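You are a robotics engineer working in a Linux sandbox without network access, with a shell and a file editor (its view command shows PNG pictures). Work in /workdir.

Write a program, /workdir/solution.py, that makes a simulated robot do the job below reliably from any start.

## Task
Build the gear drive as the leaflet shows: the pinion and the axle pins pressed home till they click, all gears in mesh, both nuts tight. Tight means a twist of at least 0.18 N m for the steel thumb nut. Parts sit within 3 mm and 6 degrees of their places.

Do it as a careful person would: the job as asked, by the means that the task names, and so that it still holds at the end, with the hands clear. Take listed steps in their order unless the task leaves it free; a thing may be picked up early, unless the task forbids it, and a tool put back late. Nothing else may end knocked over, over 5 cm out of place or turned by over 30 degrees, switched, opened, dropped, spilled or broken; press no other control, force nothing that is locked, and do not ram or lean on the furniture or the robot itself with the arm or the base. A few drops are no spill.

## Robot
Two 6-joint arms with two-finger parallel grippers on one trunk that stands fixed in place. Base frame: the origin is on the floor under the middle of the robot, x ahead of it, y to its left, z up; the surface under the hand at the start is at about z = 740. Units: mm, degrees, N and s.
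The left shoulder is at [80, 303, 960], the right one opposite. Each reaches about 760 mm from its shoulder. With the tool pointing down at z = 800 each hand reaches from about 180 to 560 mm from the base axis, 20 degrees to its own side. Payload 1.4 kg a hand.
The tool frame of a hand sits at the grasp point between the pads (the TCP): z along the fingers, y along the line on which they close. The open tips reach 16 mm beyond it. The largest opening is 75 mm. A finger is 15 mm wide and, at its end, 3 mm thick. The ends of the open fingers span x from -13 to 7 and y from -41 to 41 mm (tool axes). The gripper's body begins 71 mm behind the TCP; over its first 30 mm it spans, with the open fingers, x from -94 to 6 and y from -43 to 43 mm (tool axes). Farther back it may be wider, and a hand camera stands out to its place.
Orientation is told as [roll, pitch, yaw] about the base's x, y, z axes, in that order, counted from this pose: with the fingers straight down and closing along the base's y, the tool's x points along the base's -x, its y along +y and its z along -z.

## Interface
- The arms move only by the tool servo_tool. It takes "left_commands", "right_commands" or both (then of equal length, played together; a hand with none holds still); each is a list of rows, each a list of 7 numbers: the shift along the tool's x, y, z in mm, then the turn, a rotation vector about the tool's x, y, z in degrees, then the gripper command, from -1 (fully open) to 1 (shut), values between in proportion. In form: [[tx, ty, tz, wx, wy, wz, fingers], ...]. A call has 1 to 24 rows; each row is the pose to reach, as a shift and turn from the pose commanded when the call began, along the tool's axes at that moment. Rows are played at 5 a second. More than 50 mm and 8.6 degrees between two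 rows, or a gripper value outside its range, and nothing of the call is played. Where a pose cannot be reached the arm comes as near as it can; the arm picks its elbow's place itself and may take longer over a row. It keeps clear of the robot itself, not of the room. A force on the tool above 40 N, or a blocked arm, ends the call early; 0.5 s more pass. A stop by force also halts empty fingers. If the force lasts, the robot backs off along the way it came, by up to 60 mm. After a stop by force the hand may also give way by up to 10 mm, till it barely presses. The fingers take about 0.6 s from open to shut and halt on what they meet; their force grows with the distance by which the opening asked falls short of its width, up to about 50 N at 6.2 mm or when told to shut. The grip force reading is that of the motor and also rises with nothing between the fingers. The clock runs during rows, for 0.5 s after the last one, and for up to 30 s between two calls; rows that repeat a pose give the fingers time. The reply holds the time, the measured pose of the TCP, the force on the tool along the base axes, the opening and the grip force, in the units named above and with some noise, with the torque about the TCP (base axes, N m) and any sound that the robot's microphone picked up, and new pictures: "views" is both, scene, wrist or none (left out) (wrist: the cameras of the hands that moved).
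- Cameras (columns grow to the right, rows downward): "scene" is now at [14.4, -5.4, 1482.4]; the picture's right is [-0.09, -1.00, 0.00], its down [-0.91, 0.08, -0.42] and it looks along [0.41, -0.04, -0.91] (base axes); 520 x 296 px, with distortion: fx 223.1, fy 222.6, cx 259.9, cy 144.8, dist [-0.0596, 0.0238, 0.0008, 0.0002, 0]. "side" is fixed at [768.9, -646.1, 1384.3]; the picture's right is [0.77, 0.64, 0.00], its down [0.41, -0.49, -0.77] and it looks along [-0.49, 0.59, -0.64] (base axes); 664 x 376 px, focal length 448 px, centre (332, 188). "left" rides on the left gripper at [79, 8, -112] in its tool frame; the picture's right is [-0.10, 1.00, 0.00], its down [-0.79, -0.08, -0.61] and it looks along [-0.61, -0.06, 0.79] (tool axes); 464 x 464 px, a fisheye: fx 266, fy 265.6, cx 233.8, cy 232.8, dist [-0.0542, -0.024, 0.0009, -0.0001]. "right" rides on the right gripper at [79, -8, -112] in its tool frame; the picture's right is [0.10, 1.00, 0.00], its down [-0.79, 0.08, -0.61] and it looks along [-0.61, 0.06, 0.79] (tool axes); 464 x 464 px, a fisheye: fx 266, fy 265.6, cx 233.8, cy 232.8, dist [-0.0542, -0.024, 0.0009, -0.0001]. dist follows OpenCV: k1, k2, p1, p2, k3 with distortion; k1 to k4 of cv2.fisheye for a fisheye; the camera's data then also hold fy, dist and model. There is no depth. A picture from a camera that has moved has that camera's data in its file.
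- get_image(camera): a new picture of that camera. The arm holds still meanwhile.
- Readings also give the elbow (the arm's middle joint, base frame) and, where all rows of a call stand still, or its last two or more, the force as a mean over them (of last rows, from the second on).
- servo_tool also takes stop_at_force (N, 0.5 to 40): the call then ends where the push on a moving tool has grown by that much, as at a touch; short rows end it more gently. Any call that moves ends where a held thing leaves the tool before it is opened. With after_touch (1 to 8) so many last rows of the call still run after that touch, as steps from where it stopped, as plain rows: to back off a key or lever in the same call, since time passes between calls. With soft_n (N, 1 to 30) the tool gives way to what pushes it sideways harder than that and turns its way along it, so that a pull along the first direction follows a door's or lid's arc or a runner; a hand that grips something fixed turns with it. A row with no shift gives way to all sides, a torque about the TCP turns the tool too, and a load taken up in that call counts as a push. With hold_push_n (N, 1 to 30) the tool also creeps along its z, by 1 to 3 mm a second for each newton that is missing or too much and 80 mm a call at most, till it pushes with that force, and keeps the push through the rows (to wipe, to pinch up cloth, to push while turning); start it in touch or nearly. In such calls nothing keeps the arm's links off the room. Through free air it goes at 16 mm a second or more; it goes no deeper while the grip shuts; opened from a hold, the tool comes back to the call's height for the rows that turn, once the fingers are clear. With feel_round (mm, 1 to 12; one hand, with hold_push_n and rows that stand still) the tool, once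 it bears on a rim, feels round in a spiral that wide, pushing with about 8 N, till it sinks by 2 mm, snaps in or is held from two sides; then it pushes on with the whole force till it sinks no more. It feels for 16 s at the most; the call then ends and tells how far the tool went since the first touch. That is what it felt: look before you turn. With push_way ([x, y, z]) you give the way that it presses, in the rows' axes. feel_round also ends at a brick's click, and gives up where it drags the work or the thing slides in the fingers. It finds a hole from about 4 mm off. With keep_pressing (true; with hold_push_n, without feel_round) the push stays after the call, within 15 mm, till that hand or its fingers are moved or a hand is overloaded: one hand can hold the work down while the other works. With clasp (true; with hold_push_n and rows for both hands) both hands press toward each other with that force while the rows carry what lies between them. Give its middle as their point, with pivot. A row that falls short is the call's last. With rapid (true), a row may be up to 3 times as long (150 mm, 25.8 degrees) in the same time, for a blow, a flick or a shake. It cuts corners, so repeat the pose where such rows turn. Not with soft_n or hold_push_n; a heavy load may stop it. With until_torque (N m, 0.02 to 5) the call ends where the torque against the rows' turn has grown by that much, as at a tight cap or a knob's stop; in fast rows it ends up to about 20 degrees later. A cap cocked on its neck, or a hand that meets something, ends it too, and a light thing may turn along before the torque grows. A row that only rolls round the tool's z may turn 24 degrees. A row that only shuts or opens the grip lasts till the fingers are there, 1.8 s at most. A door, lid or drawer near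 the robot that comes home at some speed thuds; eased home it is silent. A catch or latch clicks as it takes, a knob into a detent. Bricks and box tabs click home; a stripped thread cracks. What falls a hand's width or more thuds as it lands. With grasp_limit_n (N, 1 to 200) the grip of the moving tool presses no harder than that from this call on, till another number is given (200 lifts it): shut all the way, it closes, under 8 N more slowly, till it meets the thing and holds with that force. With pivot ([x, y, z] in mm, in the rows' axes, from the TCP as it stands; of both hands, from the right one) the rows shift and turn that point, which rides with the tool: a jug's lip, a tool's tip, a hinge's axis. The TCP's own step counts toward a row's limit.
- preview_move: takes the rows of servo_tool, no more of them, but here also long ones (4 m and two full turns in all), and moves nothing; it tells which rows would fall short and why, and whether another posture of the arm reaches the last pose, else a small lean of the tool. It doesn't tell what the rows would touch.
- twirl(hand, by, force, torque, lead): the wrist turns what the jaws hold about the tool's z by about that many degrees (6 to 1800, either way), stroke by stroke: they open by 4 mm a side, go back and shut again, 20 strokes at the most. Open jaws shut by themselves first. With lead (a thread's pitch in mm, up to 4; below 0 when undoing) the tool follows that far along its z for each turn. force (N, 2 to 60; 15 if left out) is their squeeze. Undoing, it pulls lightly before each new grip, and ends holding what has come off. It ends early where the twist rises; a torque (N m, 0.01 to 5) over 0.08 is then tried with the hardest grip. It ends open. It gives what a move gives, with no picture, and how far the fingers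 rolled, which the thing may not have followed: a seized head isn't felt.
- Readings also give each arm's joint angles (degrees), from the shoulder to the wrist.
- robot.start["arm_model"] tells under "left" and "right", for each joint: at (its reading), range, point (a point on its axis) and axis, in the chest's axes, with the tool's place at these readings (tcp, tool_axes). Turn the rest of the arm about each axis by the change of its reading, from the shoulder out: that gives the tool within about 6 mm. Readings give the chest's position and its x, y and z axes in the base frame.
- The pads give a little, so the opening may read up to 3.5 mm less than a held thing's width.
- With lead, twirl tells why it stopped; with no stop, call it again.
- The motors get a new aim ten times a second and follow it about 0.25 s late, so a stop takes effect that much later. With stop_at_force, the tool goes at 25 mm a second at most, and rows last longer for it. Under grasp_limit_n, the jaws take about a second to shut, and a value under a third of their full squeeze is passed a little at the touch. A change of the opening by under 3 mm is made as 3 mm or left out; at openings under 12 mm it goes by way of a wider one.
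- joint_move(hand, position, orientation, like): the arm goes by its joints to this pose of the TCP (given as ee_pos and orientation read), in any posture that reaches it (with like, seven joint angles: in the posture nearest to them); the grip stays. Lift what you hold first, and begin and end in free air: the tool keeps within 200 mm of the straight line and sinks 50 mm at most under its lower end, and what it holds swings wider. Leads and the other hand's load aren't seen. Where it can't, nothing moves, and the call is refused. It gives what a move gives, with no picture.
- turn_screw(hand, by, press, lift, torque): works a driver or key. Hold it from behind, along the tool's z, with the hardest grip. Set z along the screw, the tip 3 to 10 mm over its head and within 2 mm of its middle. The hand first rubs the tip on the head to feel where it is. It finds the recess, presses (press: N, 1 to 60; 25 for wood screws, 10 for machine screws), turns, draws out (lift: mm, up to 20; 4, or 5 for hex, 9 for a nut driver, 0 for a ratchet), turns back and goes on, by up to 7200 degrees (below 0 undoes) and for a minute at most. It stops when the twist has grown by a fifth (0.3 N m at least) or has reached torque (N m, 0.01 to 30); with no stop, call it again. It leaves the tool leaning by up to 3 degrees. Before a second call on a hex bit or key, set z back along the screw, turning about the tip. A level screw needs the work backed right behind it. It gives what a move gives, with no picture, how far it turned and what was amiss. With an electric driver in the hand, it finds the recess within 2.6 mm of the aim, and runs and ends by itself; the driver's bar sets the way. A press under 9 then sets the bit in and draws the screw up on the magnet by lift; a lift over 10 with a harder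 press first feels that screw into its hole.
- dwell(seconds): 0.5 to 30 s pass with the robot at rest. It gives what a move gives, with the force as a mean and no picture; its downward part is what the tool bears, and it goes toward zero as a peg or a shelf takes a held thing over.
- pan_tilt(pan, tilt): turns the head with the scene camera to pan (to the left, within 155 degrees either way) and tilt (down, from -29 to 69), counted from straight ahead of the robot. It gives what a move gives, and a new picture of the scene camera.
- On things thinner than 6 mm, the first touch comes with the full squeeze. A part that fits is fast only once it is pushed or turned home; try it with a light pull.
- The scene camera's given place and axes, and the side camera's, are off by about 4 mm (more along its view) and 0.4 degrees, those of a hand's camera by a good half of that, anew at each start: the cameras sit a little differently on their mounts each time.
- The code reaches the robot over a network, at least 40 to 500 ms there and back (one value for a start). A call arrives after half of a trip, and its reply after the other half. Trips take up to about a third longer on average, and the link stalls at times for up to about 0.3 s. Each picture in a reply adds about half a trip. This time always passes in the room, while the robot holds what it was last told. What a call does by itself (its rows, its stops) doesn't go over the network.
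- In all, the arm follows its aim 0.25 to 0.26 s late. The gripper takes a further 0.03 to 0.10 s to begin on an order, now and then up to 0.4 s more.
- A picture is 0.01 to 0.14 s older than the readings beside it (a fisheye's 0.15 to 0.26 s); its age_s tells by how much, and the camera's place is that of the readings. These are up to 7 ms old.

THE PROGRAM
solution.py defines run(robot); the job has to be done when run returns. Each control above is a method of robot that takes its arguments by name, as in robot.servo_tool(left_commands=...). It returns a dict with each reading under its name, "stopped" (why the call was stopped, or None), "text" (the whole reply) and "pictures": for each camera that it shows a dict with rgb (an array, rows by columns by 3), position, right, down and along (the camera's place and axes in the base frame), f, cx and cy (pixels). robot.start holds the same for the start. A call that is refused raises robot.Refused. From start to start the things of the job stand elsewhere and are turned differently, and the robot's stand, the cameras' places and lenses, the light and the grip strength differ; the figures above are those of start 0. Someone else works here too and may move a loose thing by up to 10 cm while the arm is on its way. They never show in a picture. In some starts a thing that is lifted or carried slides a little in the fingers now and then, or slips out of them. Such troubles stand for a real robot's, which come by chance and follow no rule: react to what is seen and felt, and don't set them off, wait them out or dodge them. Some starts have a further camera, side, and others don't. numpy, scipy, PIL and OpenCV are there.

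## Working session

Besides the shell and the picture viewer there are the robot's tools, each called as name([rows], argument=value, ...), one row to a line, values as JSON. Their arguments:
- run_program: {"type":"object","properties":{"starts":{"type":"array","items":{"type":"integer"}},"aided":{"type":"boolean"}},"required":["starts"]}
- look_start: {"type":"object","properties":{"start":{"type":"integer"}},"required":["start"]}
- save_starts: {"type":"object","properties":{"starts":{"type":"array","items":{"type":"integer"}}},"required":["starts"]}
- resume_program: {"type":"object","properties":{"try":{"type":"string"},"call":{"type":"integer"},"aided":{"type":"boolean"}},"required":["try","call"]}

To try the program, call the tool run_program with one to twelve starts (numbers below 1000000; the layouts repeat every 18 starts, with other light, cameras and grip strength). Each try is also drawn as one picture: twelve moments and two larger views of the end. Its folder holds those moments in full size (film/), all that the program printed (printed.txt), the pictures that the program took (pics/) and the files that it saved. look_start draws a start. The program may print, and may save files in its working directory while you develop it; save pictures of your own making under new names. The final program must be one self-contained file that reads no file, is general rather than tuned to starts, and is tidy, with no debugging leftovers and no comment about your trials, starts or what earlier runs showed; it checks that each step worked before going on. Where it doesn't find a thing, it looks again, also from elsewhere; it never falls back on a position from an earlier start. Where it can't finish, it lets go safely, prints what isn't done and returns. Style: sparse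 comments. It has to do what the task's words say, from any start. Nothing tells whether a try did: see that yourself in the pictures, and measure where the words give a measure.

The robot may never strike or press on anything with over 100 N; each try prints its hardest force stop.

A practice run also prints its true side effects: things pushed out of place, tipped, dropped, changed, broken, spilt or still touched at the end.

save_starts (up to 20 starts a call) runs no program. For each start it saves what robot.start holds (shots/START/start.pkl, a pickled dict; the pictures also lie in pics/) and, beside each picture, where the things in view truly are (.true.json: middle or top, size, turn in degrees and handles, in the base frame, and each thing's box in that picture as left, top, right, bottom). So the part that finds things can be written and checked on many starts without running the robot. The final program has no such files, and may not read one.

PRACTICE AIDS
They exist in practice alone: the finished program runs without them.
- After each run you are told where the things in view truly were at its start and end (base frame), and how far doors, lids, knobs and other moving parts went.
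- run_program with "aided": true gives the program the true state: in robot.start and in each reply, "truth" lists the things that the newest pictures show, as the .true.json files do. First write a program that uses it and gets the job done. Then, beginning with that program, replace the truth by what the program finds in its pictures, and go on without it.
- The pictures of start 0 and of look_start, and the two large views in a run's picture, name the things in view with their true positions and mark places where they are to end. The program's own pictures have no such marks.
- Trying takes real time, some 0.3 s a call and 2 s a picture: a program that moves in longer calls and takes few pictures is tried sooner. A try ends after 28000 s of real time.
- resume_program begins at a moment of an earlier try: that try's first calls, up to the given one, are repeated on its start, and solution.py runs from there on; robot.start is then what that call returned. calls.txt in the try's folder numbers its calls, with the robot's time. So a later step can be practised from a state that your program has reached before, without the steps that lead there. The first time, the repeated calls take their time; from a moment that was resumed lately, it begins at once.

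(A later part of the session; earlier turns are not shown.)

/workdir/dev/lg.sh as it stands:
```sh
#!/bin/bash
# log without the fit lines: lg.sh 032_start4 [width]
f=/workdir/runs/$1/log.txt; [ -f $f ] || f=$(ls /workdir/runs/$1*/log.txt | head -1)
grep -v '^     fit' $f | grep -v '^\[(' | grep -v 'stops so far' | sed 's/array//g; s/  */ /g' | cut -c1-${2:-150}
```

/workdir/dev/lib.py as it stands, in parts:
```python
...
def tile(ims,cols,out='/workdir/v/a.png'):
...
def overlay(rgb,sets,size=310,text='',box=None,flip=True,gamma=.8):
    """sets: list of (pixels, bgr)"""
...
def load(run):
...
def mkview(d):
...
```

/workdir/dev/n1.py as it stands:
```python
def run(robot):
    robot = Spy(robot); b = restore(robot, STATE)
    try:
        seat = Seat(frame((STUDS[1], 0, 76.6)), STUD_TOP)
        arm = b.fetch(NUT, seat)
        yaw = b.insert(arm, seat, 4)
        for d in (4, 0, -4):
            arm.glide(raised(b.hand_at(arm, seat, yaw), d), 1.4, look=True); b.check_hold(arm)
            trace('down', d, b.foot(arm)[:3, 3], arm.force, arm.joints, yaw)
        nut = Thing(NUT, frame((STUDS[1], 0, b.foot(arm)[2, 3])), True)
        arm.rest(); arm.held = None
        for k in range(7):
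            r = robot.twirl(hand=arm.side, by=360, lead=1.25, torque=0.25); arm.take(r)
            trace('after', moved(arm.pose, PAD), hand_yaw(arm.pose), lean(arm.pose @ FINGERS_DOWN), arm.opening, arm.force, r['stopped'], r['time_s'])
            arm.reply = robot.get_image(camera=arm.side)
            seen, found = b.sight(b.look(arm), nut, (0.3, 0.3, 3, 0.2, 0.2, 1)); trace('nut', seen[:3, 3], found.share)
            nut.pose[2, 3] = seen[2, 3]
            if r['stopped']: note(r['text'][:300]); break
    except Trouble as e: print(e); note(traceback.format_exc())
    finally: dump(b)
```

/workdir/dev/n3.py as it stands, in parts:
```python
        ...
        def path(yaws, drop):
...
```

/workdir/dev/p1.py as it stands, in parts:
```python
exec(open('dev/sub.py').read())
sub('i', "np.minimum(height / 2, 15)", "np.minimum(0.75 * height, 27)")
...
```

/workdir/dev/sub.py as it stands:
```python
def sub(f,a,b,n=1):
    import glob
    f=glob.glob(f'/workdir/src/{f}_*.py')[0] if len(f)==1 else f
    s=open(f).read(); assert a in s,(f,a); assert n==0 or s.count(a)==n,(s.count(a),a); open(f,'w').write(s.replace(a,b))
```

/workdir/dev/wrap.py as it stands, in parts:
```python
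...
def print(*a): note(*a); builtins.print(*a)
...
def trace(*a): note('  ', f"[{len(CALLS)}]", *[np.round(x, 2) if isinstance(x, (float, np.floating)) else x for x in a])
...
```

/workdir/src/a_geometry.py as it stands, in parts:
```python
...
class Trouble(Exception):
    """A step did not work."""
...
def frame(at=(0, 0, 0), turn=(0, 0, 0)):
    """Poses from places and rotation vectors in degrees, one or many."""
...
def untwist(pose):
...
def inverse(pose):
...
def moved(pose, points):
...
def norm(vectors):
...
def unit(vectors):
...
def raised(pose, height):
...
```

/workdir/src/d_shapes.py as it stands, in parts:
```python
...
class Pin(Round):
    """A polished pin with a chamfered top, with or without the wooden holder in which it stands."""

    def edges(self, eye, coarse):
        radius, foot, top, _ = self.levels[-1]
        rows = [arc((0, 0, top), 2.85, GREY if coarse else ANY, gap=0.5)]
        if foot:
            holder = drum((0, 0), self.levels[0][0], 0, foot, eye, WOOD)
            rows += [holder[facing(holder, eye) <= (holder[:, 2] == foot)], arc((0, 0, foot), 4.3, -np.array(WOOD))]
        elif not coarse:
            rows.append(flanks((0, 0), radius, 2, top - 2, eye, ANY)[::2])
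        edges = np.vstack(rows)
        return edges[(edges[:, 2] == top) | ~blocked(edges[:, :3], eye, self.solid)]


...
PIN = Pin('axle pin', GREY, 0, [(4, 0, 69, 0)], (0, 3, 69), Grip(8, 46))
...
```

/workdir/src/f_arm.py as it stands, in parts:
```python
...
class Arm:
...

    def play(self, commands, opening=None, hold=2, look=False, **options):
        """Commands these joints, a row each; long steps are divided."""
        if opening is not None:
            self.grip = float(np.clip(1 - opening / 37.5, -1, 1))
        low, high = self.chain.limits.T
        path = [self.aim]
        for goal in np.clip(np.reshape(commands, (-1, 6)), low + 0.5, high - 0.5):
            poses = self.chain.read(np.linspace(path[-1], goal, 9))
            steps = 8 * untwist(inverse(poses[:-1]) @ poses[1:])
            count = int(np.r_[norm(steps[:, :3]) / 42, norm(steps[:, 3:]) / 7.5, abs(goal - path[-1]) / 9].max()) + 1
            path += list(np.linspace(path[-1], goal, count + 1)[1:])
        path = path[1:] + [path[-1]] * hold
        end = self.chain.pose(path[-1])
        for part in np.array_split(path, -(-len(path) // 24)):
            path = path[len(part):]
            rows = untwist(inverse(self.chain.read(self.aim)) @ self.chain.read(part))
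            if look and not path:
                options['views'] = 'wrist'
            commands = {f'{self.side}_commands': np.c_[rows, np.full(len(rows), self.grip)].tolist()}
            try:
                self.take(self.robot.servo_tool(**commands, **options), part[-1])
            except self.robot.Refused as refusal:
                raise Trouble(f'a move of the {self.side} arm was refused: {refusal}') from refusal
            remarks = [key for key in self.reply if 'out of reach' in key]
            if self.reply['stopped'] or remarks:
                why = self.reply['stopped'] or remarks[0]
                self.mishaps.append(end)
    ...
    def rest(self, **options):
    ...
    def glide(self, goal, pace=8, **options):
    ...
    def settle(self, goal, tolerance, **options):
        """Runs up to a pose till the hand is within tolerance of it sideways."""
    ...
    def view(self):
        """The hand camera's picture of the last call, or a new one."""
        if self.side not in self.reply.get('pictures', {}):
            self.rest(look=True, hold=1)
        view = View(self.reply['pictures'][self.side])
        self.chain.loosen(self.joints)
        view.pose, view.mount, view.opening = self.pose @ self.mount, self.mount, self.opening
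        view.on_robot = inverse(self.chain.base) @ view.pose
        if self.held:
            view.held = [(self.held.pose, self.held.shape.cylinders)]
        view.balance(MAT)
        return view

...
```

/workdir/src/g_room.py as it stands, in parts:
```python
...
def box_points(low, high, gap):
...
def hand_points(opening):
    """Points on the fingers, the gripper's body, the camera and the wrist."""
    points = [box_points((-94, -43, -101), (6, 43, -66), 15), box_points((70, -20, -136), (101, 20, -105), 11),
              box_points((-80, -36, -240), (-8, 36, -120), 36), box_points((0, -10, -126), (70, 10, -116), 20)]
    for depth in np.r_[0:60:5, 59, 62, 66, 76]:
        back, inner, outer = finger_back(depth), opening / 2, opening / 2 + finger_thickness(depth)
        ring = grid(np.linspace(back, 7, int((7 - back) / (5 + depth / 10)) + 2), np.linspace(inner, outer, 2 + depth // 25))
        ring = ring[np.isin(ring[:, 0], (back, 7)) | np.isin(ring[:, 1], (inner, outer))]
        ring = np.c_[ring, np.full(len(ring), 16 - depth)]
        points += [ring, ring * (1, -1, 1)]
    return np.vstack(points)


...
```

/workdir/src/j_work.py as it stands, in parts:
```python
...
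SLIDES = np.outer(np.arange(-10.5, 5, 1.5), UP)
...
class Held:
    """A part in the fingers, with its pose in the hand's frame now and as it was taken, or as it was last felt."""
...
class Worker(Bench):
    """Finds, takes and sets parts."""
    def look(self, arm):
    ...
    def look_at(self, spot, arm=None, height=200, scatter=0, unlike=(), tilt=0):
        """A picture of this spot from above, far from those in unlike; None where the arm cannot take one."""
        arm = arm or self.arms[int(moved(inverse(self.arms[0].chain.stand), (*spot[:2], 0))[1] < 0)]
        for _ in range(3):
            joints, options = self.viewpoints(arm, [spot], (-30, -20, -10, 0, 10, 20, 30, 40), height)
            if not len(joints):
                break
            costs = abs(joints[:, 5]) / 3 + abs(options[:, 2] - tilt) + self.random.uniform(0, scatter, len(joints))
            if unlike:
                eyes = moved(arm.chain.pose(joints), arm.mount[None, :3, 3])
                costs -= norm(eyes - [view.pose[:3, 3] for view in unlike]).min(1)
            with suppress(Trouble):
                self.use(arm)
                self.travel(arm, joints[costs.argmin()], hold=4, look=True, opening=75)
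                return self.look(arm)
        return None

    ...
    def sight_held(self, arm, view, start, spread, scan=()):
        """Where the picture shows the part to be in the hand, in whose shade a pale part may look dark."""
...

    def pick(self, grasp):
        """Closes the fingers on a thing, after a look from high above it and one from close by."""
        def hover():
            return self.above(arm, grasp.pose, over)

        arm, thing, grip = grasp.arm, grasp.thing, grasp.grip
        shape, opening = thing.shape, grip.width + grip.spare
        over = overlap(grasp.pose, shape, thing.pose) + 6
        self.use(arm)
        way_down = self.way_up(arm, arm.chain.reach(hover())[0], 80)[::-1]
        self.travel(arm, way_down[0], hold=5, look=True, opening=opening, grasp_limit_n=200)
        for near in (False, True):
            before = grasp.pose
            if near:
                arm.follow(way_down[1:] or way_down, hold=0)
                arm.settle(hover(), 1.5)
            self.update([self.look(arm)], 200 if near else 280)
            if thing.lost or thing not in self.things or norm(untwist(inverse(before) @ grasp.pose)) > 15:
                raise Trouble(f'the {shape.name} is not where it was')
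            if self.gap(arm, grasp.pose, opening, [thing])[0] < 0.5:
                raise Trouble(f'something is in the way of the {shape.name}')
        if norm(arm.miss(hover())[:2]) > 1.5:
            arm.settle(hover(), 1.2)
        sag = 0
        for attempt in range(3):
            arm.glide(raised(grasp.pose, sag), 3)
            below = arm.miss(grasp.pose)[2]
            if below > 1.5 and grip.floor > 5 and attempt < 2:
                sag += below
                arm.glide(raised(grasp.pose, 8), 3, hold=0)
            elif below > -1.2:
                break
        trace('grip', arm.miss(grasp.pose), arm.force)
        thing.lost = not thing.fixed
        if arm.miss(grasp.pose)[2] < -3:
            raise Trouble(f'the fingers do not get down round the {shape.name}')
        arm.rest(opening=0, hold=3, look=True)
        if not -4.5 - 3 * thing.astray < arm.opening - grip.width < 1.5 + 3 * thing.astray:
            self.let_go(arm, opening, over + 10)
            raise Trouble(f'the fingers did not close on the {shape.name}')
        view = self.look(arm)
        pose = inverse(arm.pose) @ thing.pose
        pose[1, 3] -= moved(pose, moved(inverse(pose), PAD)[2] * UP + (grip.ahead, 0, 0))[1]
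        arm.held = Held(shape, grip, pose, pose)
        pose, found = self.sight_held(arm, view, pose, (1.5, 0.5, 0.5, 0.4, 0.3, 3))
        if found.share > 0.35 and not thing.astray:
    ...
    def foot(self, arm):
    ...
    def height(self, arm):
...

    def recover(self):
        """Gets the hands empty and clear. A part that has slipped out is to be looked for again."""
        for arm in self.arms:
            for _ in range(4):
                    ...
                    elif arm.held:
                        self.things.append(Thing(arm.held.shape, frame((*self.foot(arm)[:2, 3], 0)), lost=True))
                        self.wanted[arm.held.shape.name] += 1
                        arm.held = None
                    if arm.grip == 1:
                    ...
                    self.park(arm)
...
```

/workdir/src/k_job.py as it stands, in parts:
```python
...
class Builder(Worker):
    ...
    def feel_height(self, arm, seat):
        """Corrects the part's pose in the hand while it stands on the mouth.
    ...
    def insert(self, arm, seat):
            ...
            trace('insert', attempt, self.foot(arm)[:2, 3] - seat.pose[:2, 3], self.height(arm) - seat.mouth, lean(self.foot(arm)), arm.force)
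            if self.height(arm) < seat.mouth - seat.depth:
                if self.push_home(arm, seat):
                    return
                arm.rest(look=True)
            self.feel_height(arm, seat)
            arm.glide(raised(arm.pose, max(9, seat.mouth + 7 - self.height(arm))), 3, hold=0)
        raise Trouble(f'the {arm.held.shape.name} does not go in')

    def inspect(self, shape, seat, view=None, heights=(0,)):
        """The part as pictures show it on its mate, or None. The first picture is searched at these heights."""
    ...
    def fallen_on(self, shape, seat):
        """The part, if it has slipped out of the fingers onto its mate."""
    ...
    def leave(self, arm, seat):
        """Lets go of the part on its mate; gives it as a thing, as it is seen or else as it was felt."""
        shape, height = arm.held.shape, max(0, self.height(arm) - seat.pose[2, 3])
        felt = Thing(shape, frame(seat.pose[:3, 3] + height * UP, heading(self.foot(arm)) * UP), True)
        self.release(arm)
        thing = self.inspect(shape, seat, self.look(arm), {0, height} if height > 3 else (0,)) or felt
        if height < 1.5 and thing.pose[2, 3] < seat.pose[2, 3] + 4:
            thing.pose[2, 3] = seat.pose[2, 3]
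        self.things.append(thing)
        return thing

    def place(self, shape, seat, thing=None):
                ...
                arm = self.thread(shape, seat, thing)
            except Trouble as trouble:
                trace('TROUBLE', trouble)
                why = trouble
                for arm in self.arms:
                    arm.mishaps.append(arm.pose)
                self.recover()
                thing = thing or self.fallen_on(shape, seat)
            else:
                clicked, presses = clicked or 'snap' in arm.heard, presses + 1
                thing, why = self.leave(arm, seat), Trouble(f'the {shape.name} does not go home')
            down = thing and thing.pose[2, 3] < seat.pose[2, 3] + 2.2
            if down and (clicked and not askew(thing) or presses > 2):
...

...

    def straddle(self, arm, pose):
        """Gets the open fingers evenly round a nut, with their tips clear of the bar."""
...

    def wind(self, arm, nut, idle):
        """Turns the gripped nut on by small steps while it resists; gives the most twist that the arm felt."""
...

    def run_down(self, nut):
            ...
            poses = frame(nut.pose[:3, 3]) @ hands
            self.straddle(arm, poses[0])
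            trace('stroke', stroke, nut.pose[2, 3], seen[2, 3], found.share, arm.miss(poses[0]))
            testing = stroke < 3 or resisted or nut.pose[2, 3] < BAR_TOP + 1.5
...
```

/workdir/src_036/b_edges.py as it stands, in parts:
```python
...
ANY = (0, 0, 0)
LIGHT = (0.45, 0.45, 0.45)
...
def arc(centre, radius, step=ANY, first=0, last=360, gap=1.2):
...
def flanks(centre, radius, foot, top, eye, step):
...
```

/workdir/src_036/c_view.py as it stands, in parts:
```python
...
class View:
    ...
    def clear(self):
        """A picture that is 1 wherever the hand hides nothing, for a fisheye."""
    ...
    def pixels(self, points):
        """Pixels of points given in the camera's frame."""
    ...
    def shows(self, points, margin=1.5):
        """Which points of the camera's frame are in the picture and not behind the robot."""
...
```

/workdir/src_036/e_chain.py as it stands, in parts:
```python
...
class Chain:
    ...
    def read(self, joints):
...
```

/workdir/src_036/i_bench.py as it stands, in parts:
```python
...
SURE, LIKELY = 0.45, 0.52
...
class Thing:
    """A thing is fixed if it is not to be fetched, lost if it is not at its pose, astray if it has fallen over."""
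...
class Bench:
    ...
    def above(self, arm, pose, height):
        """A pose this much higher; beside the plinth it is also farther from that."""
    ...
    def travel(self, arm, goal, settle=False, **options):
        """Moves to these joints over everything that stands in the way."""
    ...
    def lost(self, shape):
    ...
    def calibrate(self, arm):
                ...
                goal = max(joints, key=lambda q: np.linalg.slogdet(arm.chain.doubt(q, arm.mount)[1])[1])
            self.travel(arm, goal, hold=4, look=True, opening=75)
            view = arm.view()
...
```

View /workdir/v/a.png

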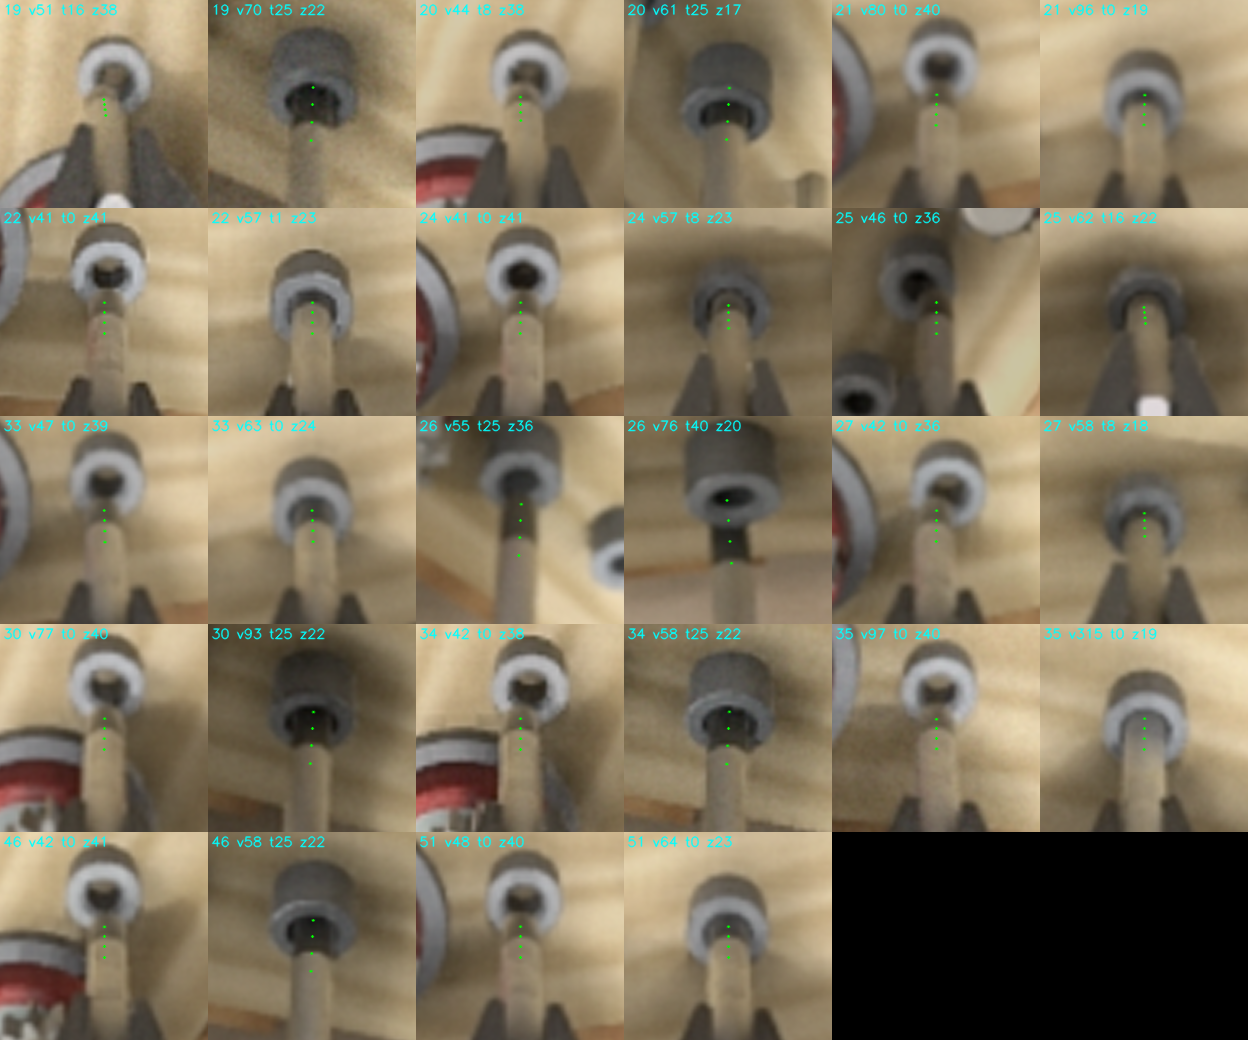

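```bash
cd /workdir && dev/lg.sh 037_start39 | head -40; echo; dev/lg.sh 037_start35 | head -60
```

```text
STEP the motor 154.2 41
 [54] blob 0.38 [109.5 247.24 33.86]
 [58] stray 0.33 False
 [58] blob 0.06 [-104.18 -5.81 35.92]
 [71] blob 0.47 [349.25 150.93 24.19]
 [72] plan False 35.88 right 0 25
 [81] grip [ 1.52 -0.81 -0.66] [-0.26 -0.06 0.77]
 [85] set down 0.0 [210. -99. 0.] 25.39
 [90] plan True 26.1 right 180 0
 [100] grip [0.92 0.25 0.66] [0.19 0.07 0.88]
 [107] insert 0 [0.62 0.1 ] -8.38 0.09 [-0.08 -0.15 2.44]
 [108] home [ 1.36 -0.68 0. ] 0.25 [ 0.61 -1.62 -0.19] 
 [108] home [ 1.36 -0.68 0. ] 0.25 [ 0.61 -1.62 -0.19] 
 [111] inspect [ 1.32 -0.47 -0.63] 0.05 0.88
STEP the pinion 419.6 111
 [111] plan True 39.98 right 345 -16
 [114] TROUBLE the pinion is not where it was
 [117] plan True 65.02 right 345 -16
 [119] TROUBLE the pinion is not where it was
 [122] plan True 89.94 right 345 -16
 [124] TROUBLE the pinion is not where it was
 [127] plan False 30.72 right 105 25
 [132] TROUBLE the pinion is not where it was
 [135] plan False 35.02 right 75 25
 [143] grip [1.06 2.05 2.96] [-0.35 0.17 -0.43]
 [147] TROUBLE the fingers did not close on the pinion
 [165] blob 0.34 [136.23 229.1 15.01]
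 [169] stray 0.36 (([135.79, 229.3 , 19.47]), ([-0.01, 0.08, -1. ]))
 [169] blob 0.29 [ 97.8 235.74 15. ]
 [173] stray 0.36 (([135.79, 229.3 , 19.47]), ([-0.01, 0.08, -1. ]))
 [173] blob 0.21 [-105.32 -1.85 83.41]
 [180] stray 0.36 (([135.79, 229.3 , 19.47]), ([-0.01, 0.08, -1. ]))
 [180] plan False 474.27 right 180.0 -136.0
 [188] grip [ 0.88 0.49 -0.72] [ 0.07 -0. 0.8 ]
 [192] TROUBLE the fingers did not close on the pinion
 [210] blob 0.35 [ 89.4 234.96 15.29]
 [214] stray 0.33 False
 [214] blob 0.32 [-85.34 233.39 35.84]
 [220] stray 0.33 False
 [220] blob 0.32 [ 15.36 223.4 41.7 ]

STEP the motor 146.0 37
 [37] plan True 58.07 right 0 -16
 [44] grip [0.45 1.78 1.62] [0.31 0.67 0.26]
 [46] TROUBLE the motor cannot be brought to its place as it is held
 [48] set down 0.0 [350. -66. 0.] 16.27
 [56] plan True 52.62 right 0 -16
 [62] grip [-0.72 0.05 0.3 ] [-0.29 0.18 0.6 ]
 [64] TROUBLE the motor cannot be brought to its place as it is held
 [66] set down 0.0 [350. -66. 0.] 15.8
 [73] plan True 55.9 right 0 -16
 [78] grip [-0.08 0.37 -0.95] [-0.18 0. 0.77]
 [80] TROUBLE the motor cannot be brought to its place as it is held
 [82] set down 0.0 [ 350. -132. 0.] 16.26
 [89] plan True 52.98 right 0 -16
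 [94] grip [ 1.21 1.03 -0.82] [ 0.19 -0.28 0.86]
 [105] insert 0 [ 0.98 -0.44] 4.18 0.29 [ 3.24 -3.14 12.75]
 [105] felt 4.18 [ 0.77 0.09 0.42 -0.02 -0.06 -0. ]
 [109] insert 1 [-0.2 -0.08] 3.43 0.12 [ 1.78 -2.37 11.07]
 [109] felt 3.43 [ 0.12 0.09 0.24 -0.01 0.17 -0.55]
 [113] insert 2 [0.46 0.09] 2.95 0.26 [ 1.64 -1.48 9.88]
 [113] felt 2.95 [ 0.18 0.12 0.28 -0. 0.04 -0.26]
 [116] insert 3 [-1.1 -0.27] 3.57 0.07 [ 1.24 -2.46 10.06]
 [116] felt 3.57 [ 0.17 0.13 0.25 -0.02 0.22 -0.32]
 [120] insert 4 [ 0.01 -0.04] 2.65 0.24 [ 1.65 -1.96 9.24]
 [120] felt 2.65 [ 0.38 -0.08 0.42 -0.02 -0.06 0.12]
 [124] insert 5 [3.04 0.12] 2.11 0.39 [ 1.36 -2.57 9.5 ]
 [124] felt 2.11 [ 0.51 0.05 0.56 0.01 -0.33 -0. ]
 [130] insert 6 [-1.37 -1.71] 4.09 0.52 [ 2.06 -3.2 11.09]
 [130] felt 4.09 [ 0.27 0.09 0.2 -0.05 0.2 -0.4 ]
 [134] insert 7 [-0.21 0.67] 3.12 0.2 [ 1.53 -1.93 8.46]
 [134] felt 3.12 [ 0.45 -0.14 0.39 -0.01 -0.07 0.2 ]
 [138] insert 8 [ 1.17 -1.62] 3.03 0.41 [ 1.77 -2.36 10. ]
 [138] felt 3.03 [ 0.69 -0.21 0.39 -0.05 -0.28 0.38]
 [141] insert 9 [ 3.96 -1.15] 2.27 0.36 [ 2.08 -2.54 9.58]
 [141] felt 2.27 [ 0.43 -0.05 0.5 0.02 -0.19 0.12]
 [144] insert 10 [-3.75 -0.46] 5.68 0.52 [ 1.59 -3.22 12.57]
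 [144] felt 5.68 [ 0.38 -0.07 0.09 -0.04 0.23 -0.4 ]
 [148] insert 11 [ 1.87 -0.31] -2.21 0.25 [ 2.01 -2.37 10.85]
 [148] felt -2.21 [-0.04 -0.01 0.34 -0.02 -0.06 0.52]
 [152] insert 12 [-0.32 -3.4 ] 3.39 0.6 [ 2.21 -3.13 10.56]
 [152] felt 3.39 [ 0.76 -0.28 0.34 -0.04 -0.18 0.47]
 [158] insert 13 [ 1.78 -2.64] 2.8 0.69 [ 1.95 -2.56 10.09]
 [158] felt 2.8 [ 0.7 -0.24 0.38 -0.02 -0.3 0.37]
 [163] insert 14 [-2.42 1.19] 4.24 0.25 [ 2.25 -2.43 11.39]
 [163] felt 4.24 [ 0.38 -0.19 0.11 -0.03 0.08 0.06]
 [167] insert 15 [4.1 0.05] 1.43 0.29 [ 2.52 -2.86 12.66]
 [171] insert 16 [-3.98 -0.97] 4.54 0.05 [ 2.77 -3.26 12.65]
 [171] felt 4.54 [ 0.31 -0.24 0.11 -0.06 0.16 0.04]
 [172] TROUBLE the motor does not go in
 [175] set down 0.0 [210. -99. 0.] 17.68
 [184] plan True 22.76 right 180 0
 [189] grip [ 2.07 -0.94 -0.76] [0.09 0.04 0.87]
 [200] insert 0 [0.08 0.59] -8.22 0.1 [ 0.25 -0.12 3.18]
 [201] home [-0.42 0.24 -0.21] 0.19 [ 0.22 -0.82 3.67] 
 [201] home [-0.42 0.24 -0.21] 0.19 [ 0.22 -0.82 3.67] 
 [204] inspect [-0.18 0.49 -0.29] -0.49 0.84
STEP the pinion 634.9 204
 [204] plan True 24.88 right 330 0
 [214] grip [-0.56 -0.33 0.15] [-0.22 -0.67 0.21]
 [222] insert 0 [-0.34 -0.59] -7.97 0.12 [ 0.4 -0.23 2.41]
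```

```bash
cd /workdir && cp -r src src_037 && cat > /tmp/e1.py <<'EOF'
exec(open('dev/sub.py').read())
# pictures only at rest
sub('f', "def play(self, commands, opening=None, hold=2, look=False, **options):", "def play(self, commands, opening=None, hold=2, **options):")
sub('f', """            path = path[len(part):]
            rows = untwist(inverse(self.chain.read(self.aim)) @ self.chain.read(part))
            if look and not path:
                options['views'] = 'wrist'
""", """            rows = untwist(inverse(self.chain.read(self.aim)) @ self.chain.read(part))
""")
sub('f', """        \"\"\"The hand camera's picture of the last call, or a new one.\"\"\"
        if self.side not in self.reply.get('pictures', {}):
            self.rest(look=True, hold=1)
""", """        \"\"\"The hand camera's picture. It is older than the readings, so it counts only if the arm was at rest.\"\"\"
        for _ in range(0 if self.side in self.reply.get('pictures', {}) else 4):
            before = self.pose
            self.play([self.aim], hold=0, views='wrist')
            trace('creep', untwist(inverse(before) @ self.pose))
            if norm(untwist(inverse(before) @ self.pose) * (1, 1, 1, 3, 3, 3)) < 1.2:
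                break
""")
sub('i', "self.travel(arm, goal, hold=4, look=True, opening=75)", "self.travel(arm, goal, hold=3, opening=75)")
sub('j', "hold=4, look=True, opening=75)", "hold=3, opening=75)")
sub('j', "hold=5, look=True, opening=opening", "hold=3, opening=opening")
sub('j', ", look=True", "", 0)
sub('k', "                arm.rest(look=True)\n", "                arm.rest()\n")
sub('k', ", look=True", "", 0)
# dense underside
sub('g', """    points = [box_points((-94, -43, -101), (6, 43, -66), 15), box_points((70, -20, -136), (101, 20, -105), 11),
""", """    points = [box_points((-94, -43, -66), (6, 43, -66), 7.2), box_points((-94, -43, -101), (6, 43, -80), 21.5),
              box_points((70, -20, -136), (101, 20, -105), 11),
""")
# pin shoulder
sub('d', """    \"\"\"A polished pin with a chamfered top, with or without the wooden holder in which it stands.\"\"\"
""", """    \"\"\"A polished pin with a chamfered top and a dark foot, with or without the wooden holder in which it stands.\"\"\"
""")
sub('d', """            rows.append(flanks((0, 0), radius, 2, top - 2, eye, ANY)[::2])
""", """            shoulder = arc((0, 0, 13.9), radius, LIGHT, gap=0.6)
            rows += [flanks((0, 0), radius, 14, top - 2, eye, ANY)[::2], shoulder[shoulder[:, :2] @ unit(eye[:2]) > 1.8]]
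""")
EOF
python3 /tmp/e1.py && grep -n "look" src/*.py | grep -v "self.look\|def look\|#" | head -20
cat > dev/t37.py <<'EOF'
exec(open('/workdir/dev/lib.py').read())
S=pickle.load(open('/tmp/pins.pkl','rb')); out=[]; w=Worker.__new__(Worker)
for name,n,d in S:
    v=mkview(d); h=d['held'][0][0]
    arm=type('A',(),dict(mount=v.mount,held=Held(PIN,PIN.grips[0],h,h)))
    r=[]
    for slide in (0,-4):
        st=h@frame((0,0,-slide))
        pose,f=w.sight_held(arm,v,st,(0.5, 0.4, 1.2, 0.3, 0.6, 1.5))
        slid,o=w.sight_held(arm,v,st,(1.2, 0.5, 5, 0.4, 3, 2), SLIDES)
        far=norm(o.values[:3])>2 or abs(o.values[4])>2
        trig=far and o.score>1.3*f.score+2 and o.share>SURE
        if trig or f.share<=.35: pose=slid if trig else st
        r+=[trig,f.share,*untwist(inverse(h)@pose)[:3]]
    t=np.degrees(np.arctan2(-h[0,2],-h[2,2]))
    out.append([t,(v.pose@inverse(v.mount)@h)[2,3]]+r)
    if r[0] or abs(r[-1])>2.2 or abs(r[2])>1: print(name,n,np.array(out[-1]))
out=np.array(out); print(len(out)); print(np.percentile(out,[5,50,95],axis=0)); print(out[:,2].mean(),out[:,7].mean())
EOF
time python3 dev/t37.py
```

```text
src/a_geometry.py:91:    """The hand with its camera behind it, looking toward yaw, and its fingers swung ahead by tilt."""
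src/c_view.py:124:        """Scales the colours so that the mat looks the same in every picture."""
src/d_shapes.py:27:    The pads' middle lies along the part's x axis by ahead, and past the part, as the camera looks, by beyond.
src/e_chain.py:109:        """Forgets the play of the joints that have moved since the last look; the plate may have shifted, too."""
src/j_work.py:151:        """From straight above a nut looks the same either way up, so each is looked at aslant."""
src/j_work.py:158:        """Where the picture shows the part to be in the hand, in whose shade a pale part may look dark."""
src/j_work.py:253:        """Closes the fingers on a thing, after a look from high above it and one from close by."""
src/j_work.py:323:        """The hand's pose that has the held part on its seat, looking as near toward yaw as that allows."""
src/j_work.py:429:        """Gets the hands empty and clear. A part that has slipped out is to be looked for again."""
035_start19 54 [-16.13  20.77   0.     0.94  -0.06  -0.18   0.31   0.     0.8   -0.51  -0.43   3.12]
035_start20 60 [24.94 30.72  0.    0.61  0.31  0.13  0.02  1.    0.35 -1.58 -1.87  2.25]
035_start20 61 [24.95 17.18  0.    0.63  0.28  0.12 -0.    1.    0.4  -1.75 -2.08  2.3 ]
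035_start22 55 [ 0.48 36.68  1.    0.39  0.19 -0.55 -4.19  1.    0.33  0.45 -0.23 -4.72]
035_start22 56 [ 0.48 32.08  1.    0.45 -0.02 -0.11 -4.94  1.    0.3   0.06 -0.02 -4.99]
035_start22 57 [ 0.5  22.65  1.    0.43  0.43  0.39 -5.7   1.    0.43  0.1   0.02 -4.73]
035_start24 56 [-8.13 33.71  0.    0.69  0.12  0.3  -0.15  1.    0.66 -1.54 -1.58 -6.2 ]
035_start24 57 [-8.13 23.36  0.    0.75  0.16  0.26 -0.13  0.    0.66 -0.39 -0.37  3.07]
035_start25 46 [ 0.09 35.77  0.    0.64  0.11  0.1   0.27  1.    0.48  1.77 -1.42  4.03]
035_start25 54 [ 0.15 30.11  0.    0.75  0.36  0.07  0.07  1.    0.5   2.7  -0.44  3.58]
035_start25 55 [ 0.16 21.92  0.    0.73  0.52  0.03  0.01  1.    0.4   2.93 -0.42  3.35]
035_start25 60 [-16.07  41.05   0.     0.83  -0.23  -0.16   0.57   0.     0.69   0.27  -0.18   3.59]
037_start26 72 [39.67 26.91  1.    0.64 -1.68 -1.49  0.09  1.    0.61 -1.7  -1.52  0.18]
037_start26 75 [39.67 25.85  1.    0.55  2.55  2.58  1.54  0.    0.8  -0.2  -0.07  3.46]
037_start26 76 [39.66 19.9   1.    0.54 -0.5  -0.52  3.46  0.    0.81 -0.14 -0.14  3.42]
037_start27 56 [-7.74 40.21  0.    0.62  0.28  0.04 -0.51  0.    0.62 -0.33 -0.31  2.99]
037_start27 57 [-7.79 30.64  0.    0.71  0.44  0.15 -0.13  0.    0.78 -0.37 -0.33  3.44]
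037_start27 58 [-7.82 18.09  0.    0.74  0.42  0.2   0.02  0.    0.67 -0.42 -0.4   3.34]
037_start30 78 [ 0.34 30.93  0.    0.82  0.22  0.14 -0.27  1.    0.49 -2.32 -1.46  4.84]
037_start30 79 [ 0.3  20.73  0.    0.84  0.2   0.08  0.24  0.    0.73 -0.46 -0.42  2.74]
037_start30 84 [-0.09 37.18  1.    0.52 -2.33 -1.14  4.07  1.    0.24 -2.4  -1.19  4.32]
037_start30 85 [-0.13 28.01  0.    0.51  0.25  0.29 -0.12  1.    0.3  -2.16 -1.15  5.13]
037_start30 86 [-0.05 20.03  1.    0.65 -2.51 -1.16  3.82  1.    0.43 -2.57 -1.2   4.01]
037_start34 43 [-0.03 30.46  0.    0.81 -0.07  0.11 -0.13  1.    0.51 -0.62 -2.61  4.2 ]
037_start34 50 [-8.26 31.52  0.    0.55 -0.22  0.39 -0.2   0.    0.5   0.45 -0.06  3.28]
037_start34 51 [-8.26 20.78  0.    0.74 -0.18  0.2  -0.    0.    0.72  0.51 -0.18  2.87]
037_start35 128 [-0.01 22.12  0.    0.57  0.06 -0.19 -0.03  1.    0.19  0.24 -2.64  3.62]
037_start46 42 [-0.27 40.93  0.    0.72 -0.35  0.22 -0.53  1.    0.4  -1.01 -2.83  4.34]
037_start46 43 [-0.28 30.57  0.    0.8  -0.05  0.5  -0.03  1.    0.71 -0.64 -2.43  4.91]
037_start46 44 [-0.28 20.45  0.    0.78 -0.01  0.41  0.03  0.    0.66 -0.2  -0.56  2.98]
037_start46 49 [-8.   42.7   0.    0.56  0.11  0.17  0.8   0.    0.66 -0.41 -0.09  3.03]
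037_start46 50 [-8.06 31.01  0.    0.52  0.49  0.29  0.2   0.    0.57 -0.32  0.1   3.48]
037_start46 51 [-8.05 20.81  0.    0.63  0.3   0.3  -0.13  0.    0.73 -0.45 -0.06  3.42]
135
[[-10.54  19.05   0.     0.52  -0.36  -0.28  -0.41   0.     0.24  -1.72  -1.71  -0.68]
 [  0.1   30.64   0.     0.75  -0.03   0.    -0.     1.     0.4   -0.18  -0.13   0.25]
 [ 39.64  40.95   1.     0.9    0.42   0.32   0.6    1.     0.72   0.48   0.39   4.02]]
0.05925925925925926 0.8888888888888888
real	0m26.906s
user	0m26.926s
sys	0m0.116s
```

```bash
cd /workdir && cat > /tmp/e2.py <<'EOF'
exec(open('dev/sub.py').read())
sub('j', '''    def pick(self, grasp):
''', '''    def straddle(self, arm, pose, over, low):
        """Gets the open fingers evenly round a part, at most low below pose; after a miss it aims off by as much."""
        offset = np.zeros(3)
        for attempt in range(6):
            if attempt:
                hover = frame(offset) @ self.above(arm, pose, over)
                arm.glide(hover, 4, hold=0)
                arm.settle(hover, 1.5)
            for _ in range(2):
                arm.glide(frame(offset) @ pose, 2.5)
                miss = arm.miss(pose)
                if miss[2] > -1.2:
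                    break
            trace('grip', attempt, miss, arm.force)
            if miss[2] < -4:
                break
            if norm(miss[:2]) < 2.3 + attempt / 5 and -2.5 < miss[2] < low + attempt / 8:
                return
            offset = np.clip(offset + miss * (0.5, 0.5, 0.9), (-2.5, -2.5, -1), (2.5, 2.5, 4))
        raise Trouble('the fingers do not get down round a part')

    def pick(self, grasp):
''')
sub('j', '''        sag = 0
        for attempt in range(3):
            arm.glide(raised(grasp.pose, sag), 3)
            below = arm.miss(grasp.pose)[2]
            if below > 1.5 and grip.floor > 5 and attempt < 2:
                sag += below
                arm.glide(raised(grasp.pose, 8), 3, hold=0)
            elif below > -1.2:
                break
        trace('grip', arm.miss(grasp.pose), arm.force)
        thing.lost = not thing.fixed
        if arm.miss(grasp.pose)[2] < -3:
            raise Trouble(f'the fingers do not get down round the {shape.name}')
''', '''        thing.lost = not thing.fixed
        self.straddle(arm, grasp.pose, over, 1.3 if 5 < grip.floor < 20 else 3.5)
''')
s=open('src/k_job.py').read(); a=s.index('    def straddle('); b=s.index('    def wind(')
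open('src/k_job.py','w').write(s[:a]+s[b:])
sub('k', '''            self.straddle(arm, poses[0])
''', '''            miss = arm.miss(poses[0])
            if not (norm(miss[:2]) < 2.5 and -3 < miss[2] < 2):
                self.straddle(arm, poses[0], 14, 2)
''')
sub('k', '''            if self.height(arm) < seat.mouth - seat.depth:
                if self.push_home''', '''            beside = norm(self.foot(arm)[:2, 3] - seat.pose[:2, 3]) > 6
            if 'snap' in arm.heard or self.height(arm) < seat.mouth - seat.depth and not beside:
                if self.push_home''')
sub('k', '''            self.feel_height(arm, seat)
''', '''            if not beside:
                self.feel_height(arm, seat)
''')
sub('j', '''                        self.things.append(Thing(arm.held.shape, frame((*self.foot(arm)[:2, 3], 0)), lost=True))
                        self.wanted[arm.held.shape.name] += 1
''', '''                        self.lose(arm.held.shape, self.foot(arm))
''')
sub('j', '''    def recover(self):
''', '''    def lose(self, shape, pose):
        """Notes that a part has to be looked for again, first round this pose."""
        self.things.append(Thing(shape, frame((*pose[:2, 3], 0)), lost=True))
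        self.wanted[shape.name] += 1

    def recover(self):
''')
sub('j', '''"""Gets the hands empty and clear. A part that has slipped out is to be looked for again."""''', '''"""Gets the hands empty and clear."""''')
sub('k', '''        """Lets go of the part on its mate; gives it as a thing, as it is seen or else as it was felt."""
''', '''        """Lets go of the part on its mate; gives it as a thing, as it is seen or else as it was felt.

        What neither shows nor has clicked as it should is lost.
        """
''')
sub('k', '''        thing = self.inspect(shape, seat, self.look(arm), {0, height} if height > 3 else (0,)) or felt
''', '''        thing = self.inspect(shape, seat, self.look(arm), {0, height} if height > 3 else (0,))
        if thing is None and seat.clicks and 'snap' not in arm.heard:
            return self.lose(shape, seat.pose)
        thing = thing or felt
''')
sub('k', '''                self.recover()
                thing = thing or self.fallen_on(shape, seat)
''', '''                self.recover()
                if thing in self.things:
                    self.things.remove(thing)
                    self.lose(shape, seat.pose)
                thing = self.fallen_on(shape, seat)
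''')
sub('l', '''    except Trouble as trouble:
        print(f'Stopped: {trouble}. Not fitted:', ', '.join(name for name, _ in steps))
    try:
        builder.recover()
    except Trouble as trouble:
''', '''    except Exception as trouble:
        print(f'Stopped: {trouble}. Not fitted:', ', '.join(name for name, _ in steps))
    try:
        builder.recover()
    except Exception as trouble:
''')
EOF
python3 /tmp/e2.py && dev/lg.sh 037_start35 170 | awk '/STEP axle pin 2/,/STEP the yellow spacer/' | head -120
```

```text
STEP axle pin 2 760.6 248
 [248] plan True 4.82 right 150 0
 [255] grip [-0.58 -0.5 -1.13] [0.25 0.28 0.67]
 [258] stopped in row 9 (right hand): the held thing left the tool; the commanded pose is now the measured one
 [259] TROUBLE the right arm was stopped: stopped in row 9 (right hand): the held thing left the tool; the commanded pose is now the measured one
 [278] blob 0.36 [276.86 61.34 5.58]
 [283] stray 0.33 False
 [283] blob 0.25 [-335.28 187.85 9.97]
 [291] plan True 4.83 right 90 0
 [299] grip [-0.59 -0.11 -0.53] [ 0.12 -0.14 1.09]
 [310] insert 0 [-0.32 -0.32] -3.39 0.26 [ 0.49 -0.13 2.56]
 [312] heard: snap
 [312] home [-0.48 -0.31 0.45] 0.39 [-0.06 0.16 11.92] snap
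 [315] inspect [ 0.23 0.37 -1.05] 0.0 0.67
STEP axle pin 3 993.2 315
 [315] plan True 30.94 left 75 25
 [318] TROUBLE the axle pin is not where it was
 [333] blob 0.33 [278.05 63.09 3.98]
 [338] stray 0.33 False
 [338] blob 0.25 [-265.66 189.39 4. ]
 [345] stray 0.33 False
 [345] blob 0.19 [-166.64 111.43 0.01]
 [352] stray 0.33 False
 [363] plan True 24.47 left 15 8
 [367] TROUBLE the axle pin is not where it was
 [382] blob 0.28 [-314.57 195. 3.99]
 [391] stray 0.33 False
 [391] blob 0.25 [-382.87 184.76 9.55]
 [396] stray 0.33 False
 [396] blob 0.2 [209.94 246.56 4. ]
 [403] stray 0.33 False
 [416] plan True 27.84 left 150 8
 [419] TROUBLE the axle pin is not where it was
 [434] blob 0.33 [276.62 60.48 9.78]
 [440] stray 0.33 False
 [440] blob 0.28 [-347.29 194.33 5.61]
 [445] plan True 33.38 left 210 -8
 [448] TROUBLE the axle pin is not where it was
 [463] blob 0.33 [249.63 2.04 9.96]
 [468] stray 0.33 False
 [468] blob 0.29 [-334.73 189.4 4.01]
 [475] plan True 33.82 left 105 25
 [477] TROUBLE the axle pin is not where it was
 [492] blob 0.34 [249.34 0.27 9.97]
 [497] stray 0.33 False
 [497] blob 0.26 [-166.38 110.51 0.08]
 [505] stray 0.33 False
 [505] blob 0.18 [-114.7 -1.43 28.03]
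 [510] stray 0.33 False
 [514] plan True 39.45 right 105 25
 [521] TROUBLE the axle pin is not where it was
 [539] blob 0.32 [278.15 61.05 5.07]
 [544] stray 0.33 False
 [544] blob 0.26 [-265.79 192.05 3.99]
 [552] plan True 37.65 left 330 -8
 [560] grip [-1.45 1.59 -1.38] [-0.33 -1.14 0.48]
 [564] TROUBLE the fingers did not close on the axle pin
 [580] blob 0.31 [248.36 -2.53 9.93]
 [588] stray 0.4 (([277.5 , 61.63, 7.68]), ([-0.4 , -0.91, 0.09]))
 [588] blob 0.24 [-334.28 190.78 4. ]
 [597] stray 0.4 (([277.5 , 61.63, 7.68]), ([-0.4 , -0.91, 0.09]))
 [597] blob 0.24 [-166.56 110.32 0.13]
 [603] stray 0.4 (([277.5 , 61.63, 7.68]), ([-0.4 , -0.91, 0.09]))
 [603] plan False 98.92 right 180.0 -44.0
 [611] grip [ 0.01 -0.44 -0.49] [-0.07 0.21 1.14]
 [615] set down 9.37 [ -70. -165. 0.65] 34.0
 [620] plan True 7.65 left 75 0
 [629] grip [-0.43 -0.42 0.43] [ 0.26 -0.31 0.48]
 [636] insert 0 [0.21 0.36] -6.89 0.08 [-0.37 -0.06 0.74]
 [642] home [-1.62 -6.54 -3.93] 1.53 [ 0.8 0.6 31.49] 
 [645] inspect [-0.05 0.01 0.02] -0.0 0.75
 [652] grip [ 0.42 0.33 -0.11] [ 1.11 1.31 -0.33]
 [659] home [-2.48 -5.72 -3.5 ] 1.41 [ 0.22 -0. 31.29] 
 [662] inspect [-0.13 0.09 0.63] -0.0 0.73
 [668] grip [-0.48 -0.81 -0.97] [0.44 0.4 0.29]
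 [675] home [-0.73 -7.32 -3.68] 1.57 [-0.41 -1.24 31.17] 
 [678] inspect [0.23 0.14 0.81] -0.0 0.8
STEP the yellow spacer 2450.8 678
```

```bash
cd /workdir && python3 dev/vw.py 037_start35/ 600 648 90; grep -i -A3 "pin" runs/037_start35/*.txt | grep -v "log.txt" | head -30; ls runs/037_start35
```

```text
--
--
--
--
--
--
--
--
--
--
--
calls.txt
film
film.png
log.pkl
log.txt
pics
printed.txt
solution.py
state0.pkl
state1.pkl
state10.pkl
state11.pkl
state12.pkl
state13.pkl
state14.pkl
state15.pkl
state2.pkl
state3.pkl
state4.pkl
state5.pkl
state6.pkl
state7.pkl
state8.pkl
state9.pkl
```

View /workdir/v/a.png

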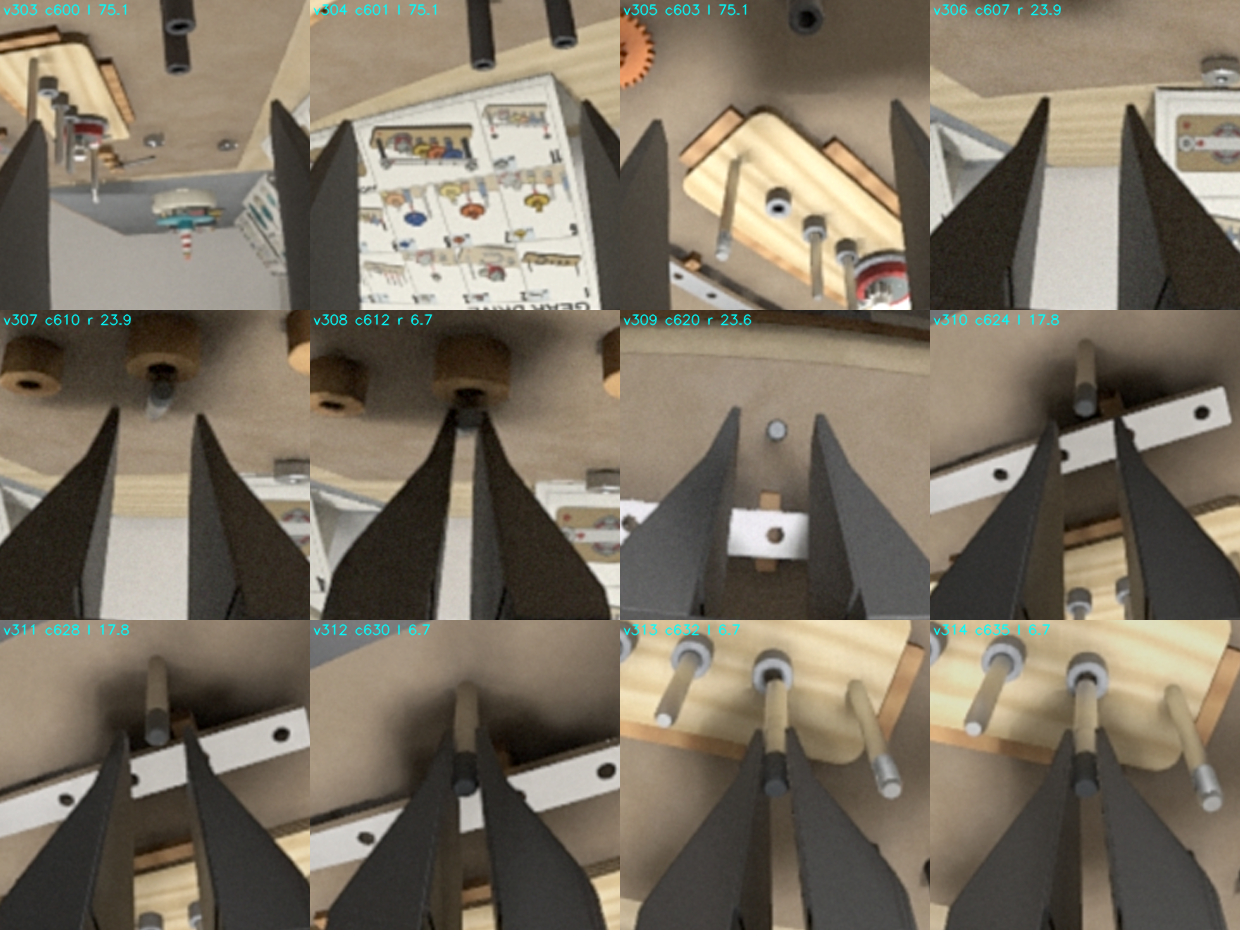

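```bash
cd /workdir && cat > dev/t38.py <<'EOF'
exec(open('/workdir/dev/lib.py').read())
L=load('037_start35/'); c=np.array([264,31,4.]); ims=[]
for n,d in enumerate(L['views']):
    if 259<d['call']<=608:
        v=mkview(d); q=moved(inverse(v.pose),c)
        if norm(q)<300 and v.shows(q[None])[0] and norm(v.pixels(q)-v.centre)<170:
            ims.append((norm(q),overlay(v.rgb,[],size=208,box=(*v.pixels(q),50*266/norm(q)),flip=False,text=f"v{n} c{d['call']} {norm(q):.0f}")))
print(len(ims)); tile([i for _,i in ims[::max(1,len(ims)//30)]][:30],6)
EOF
python3 dev/t38.py
```

```text
39
```

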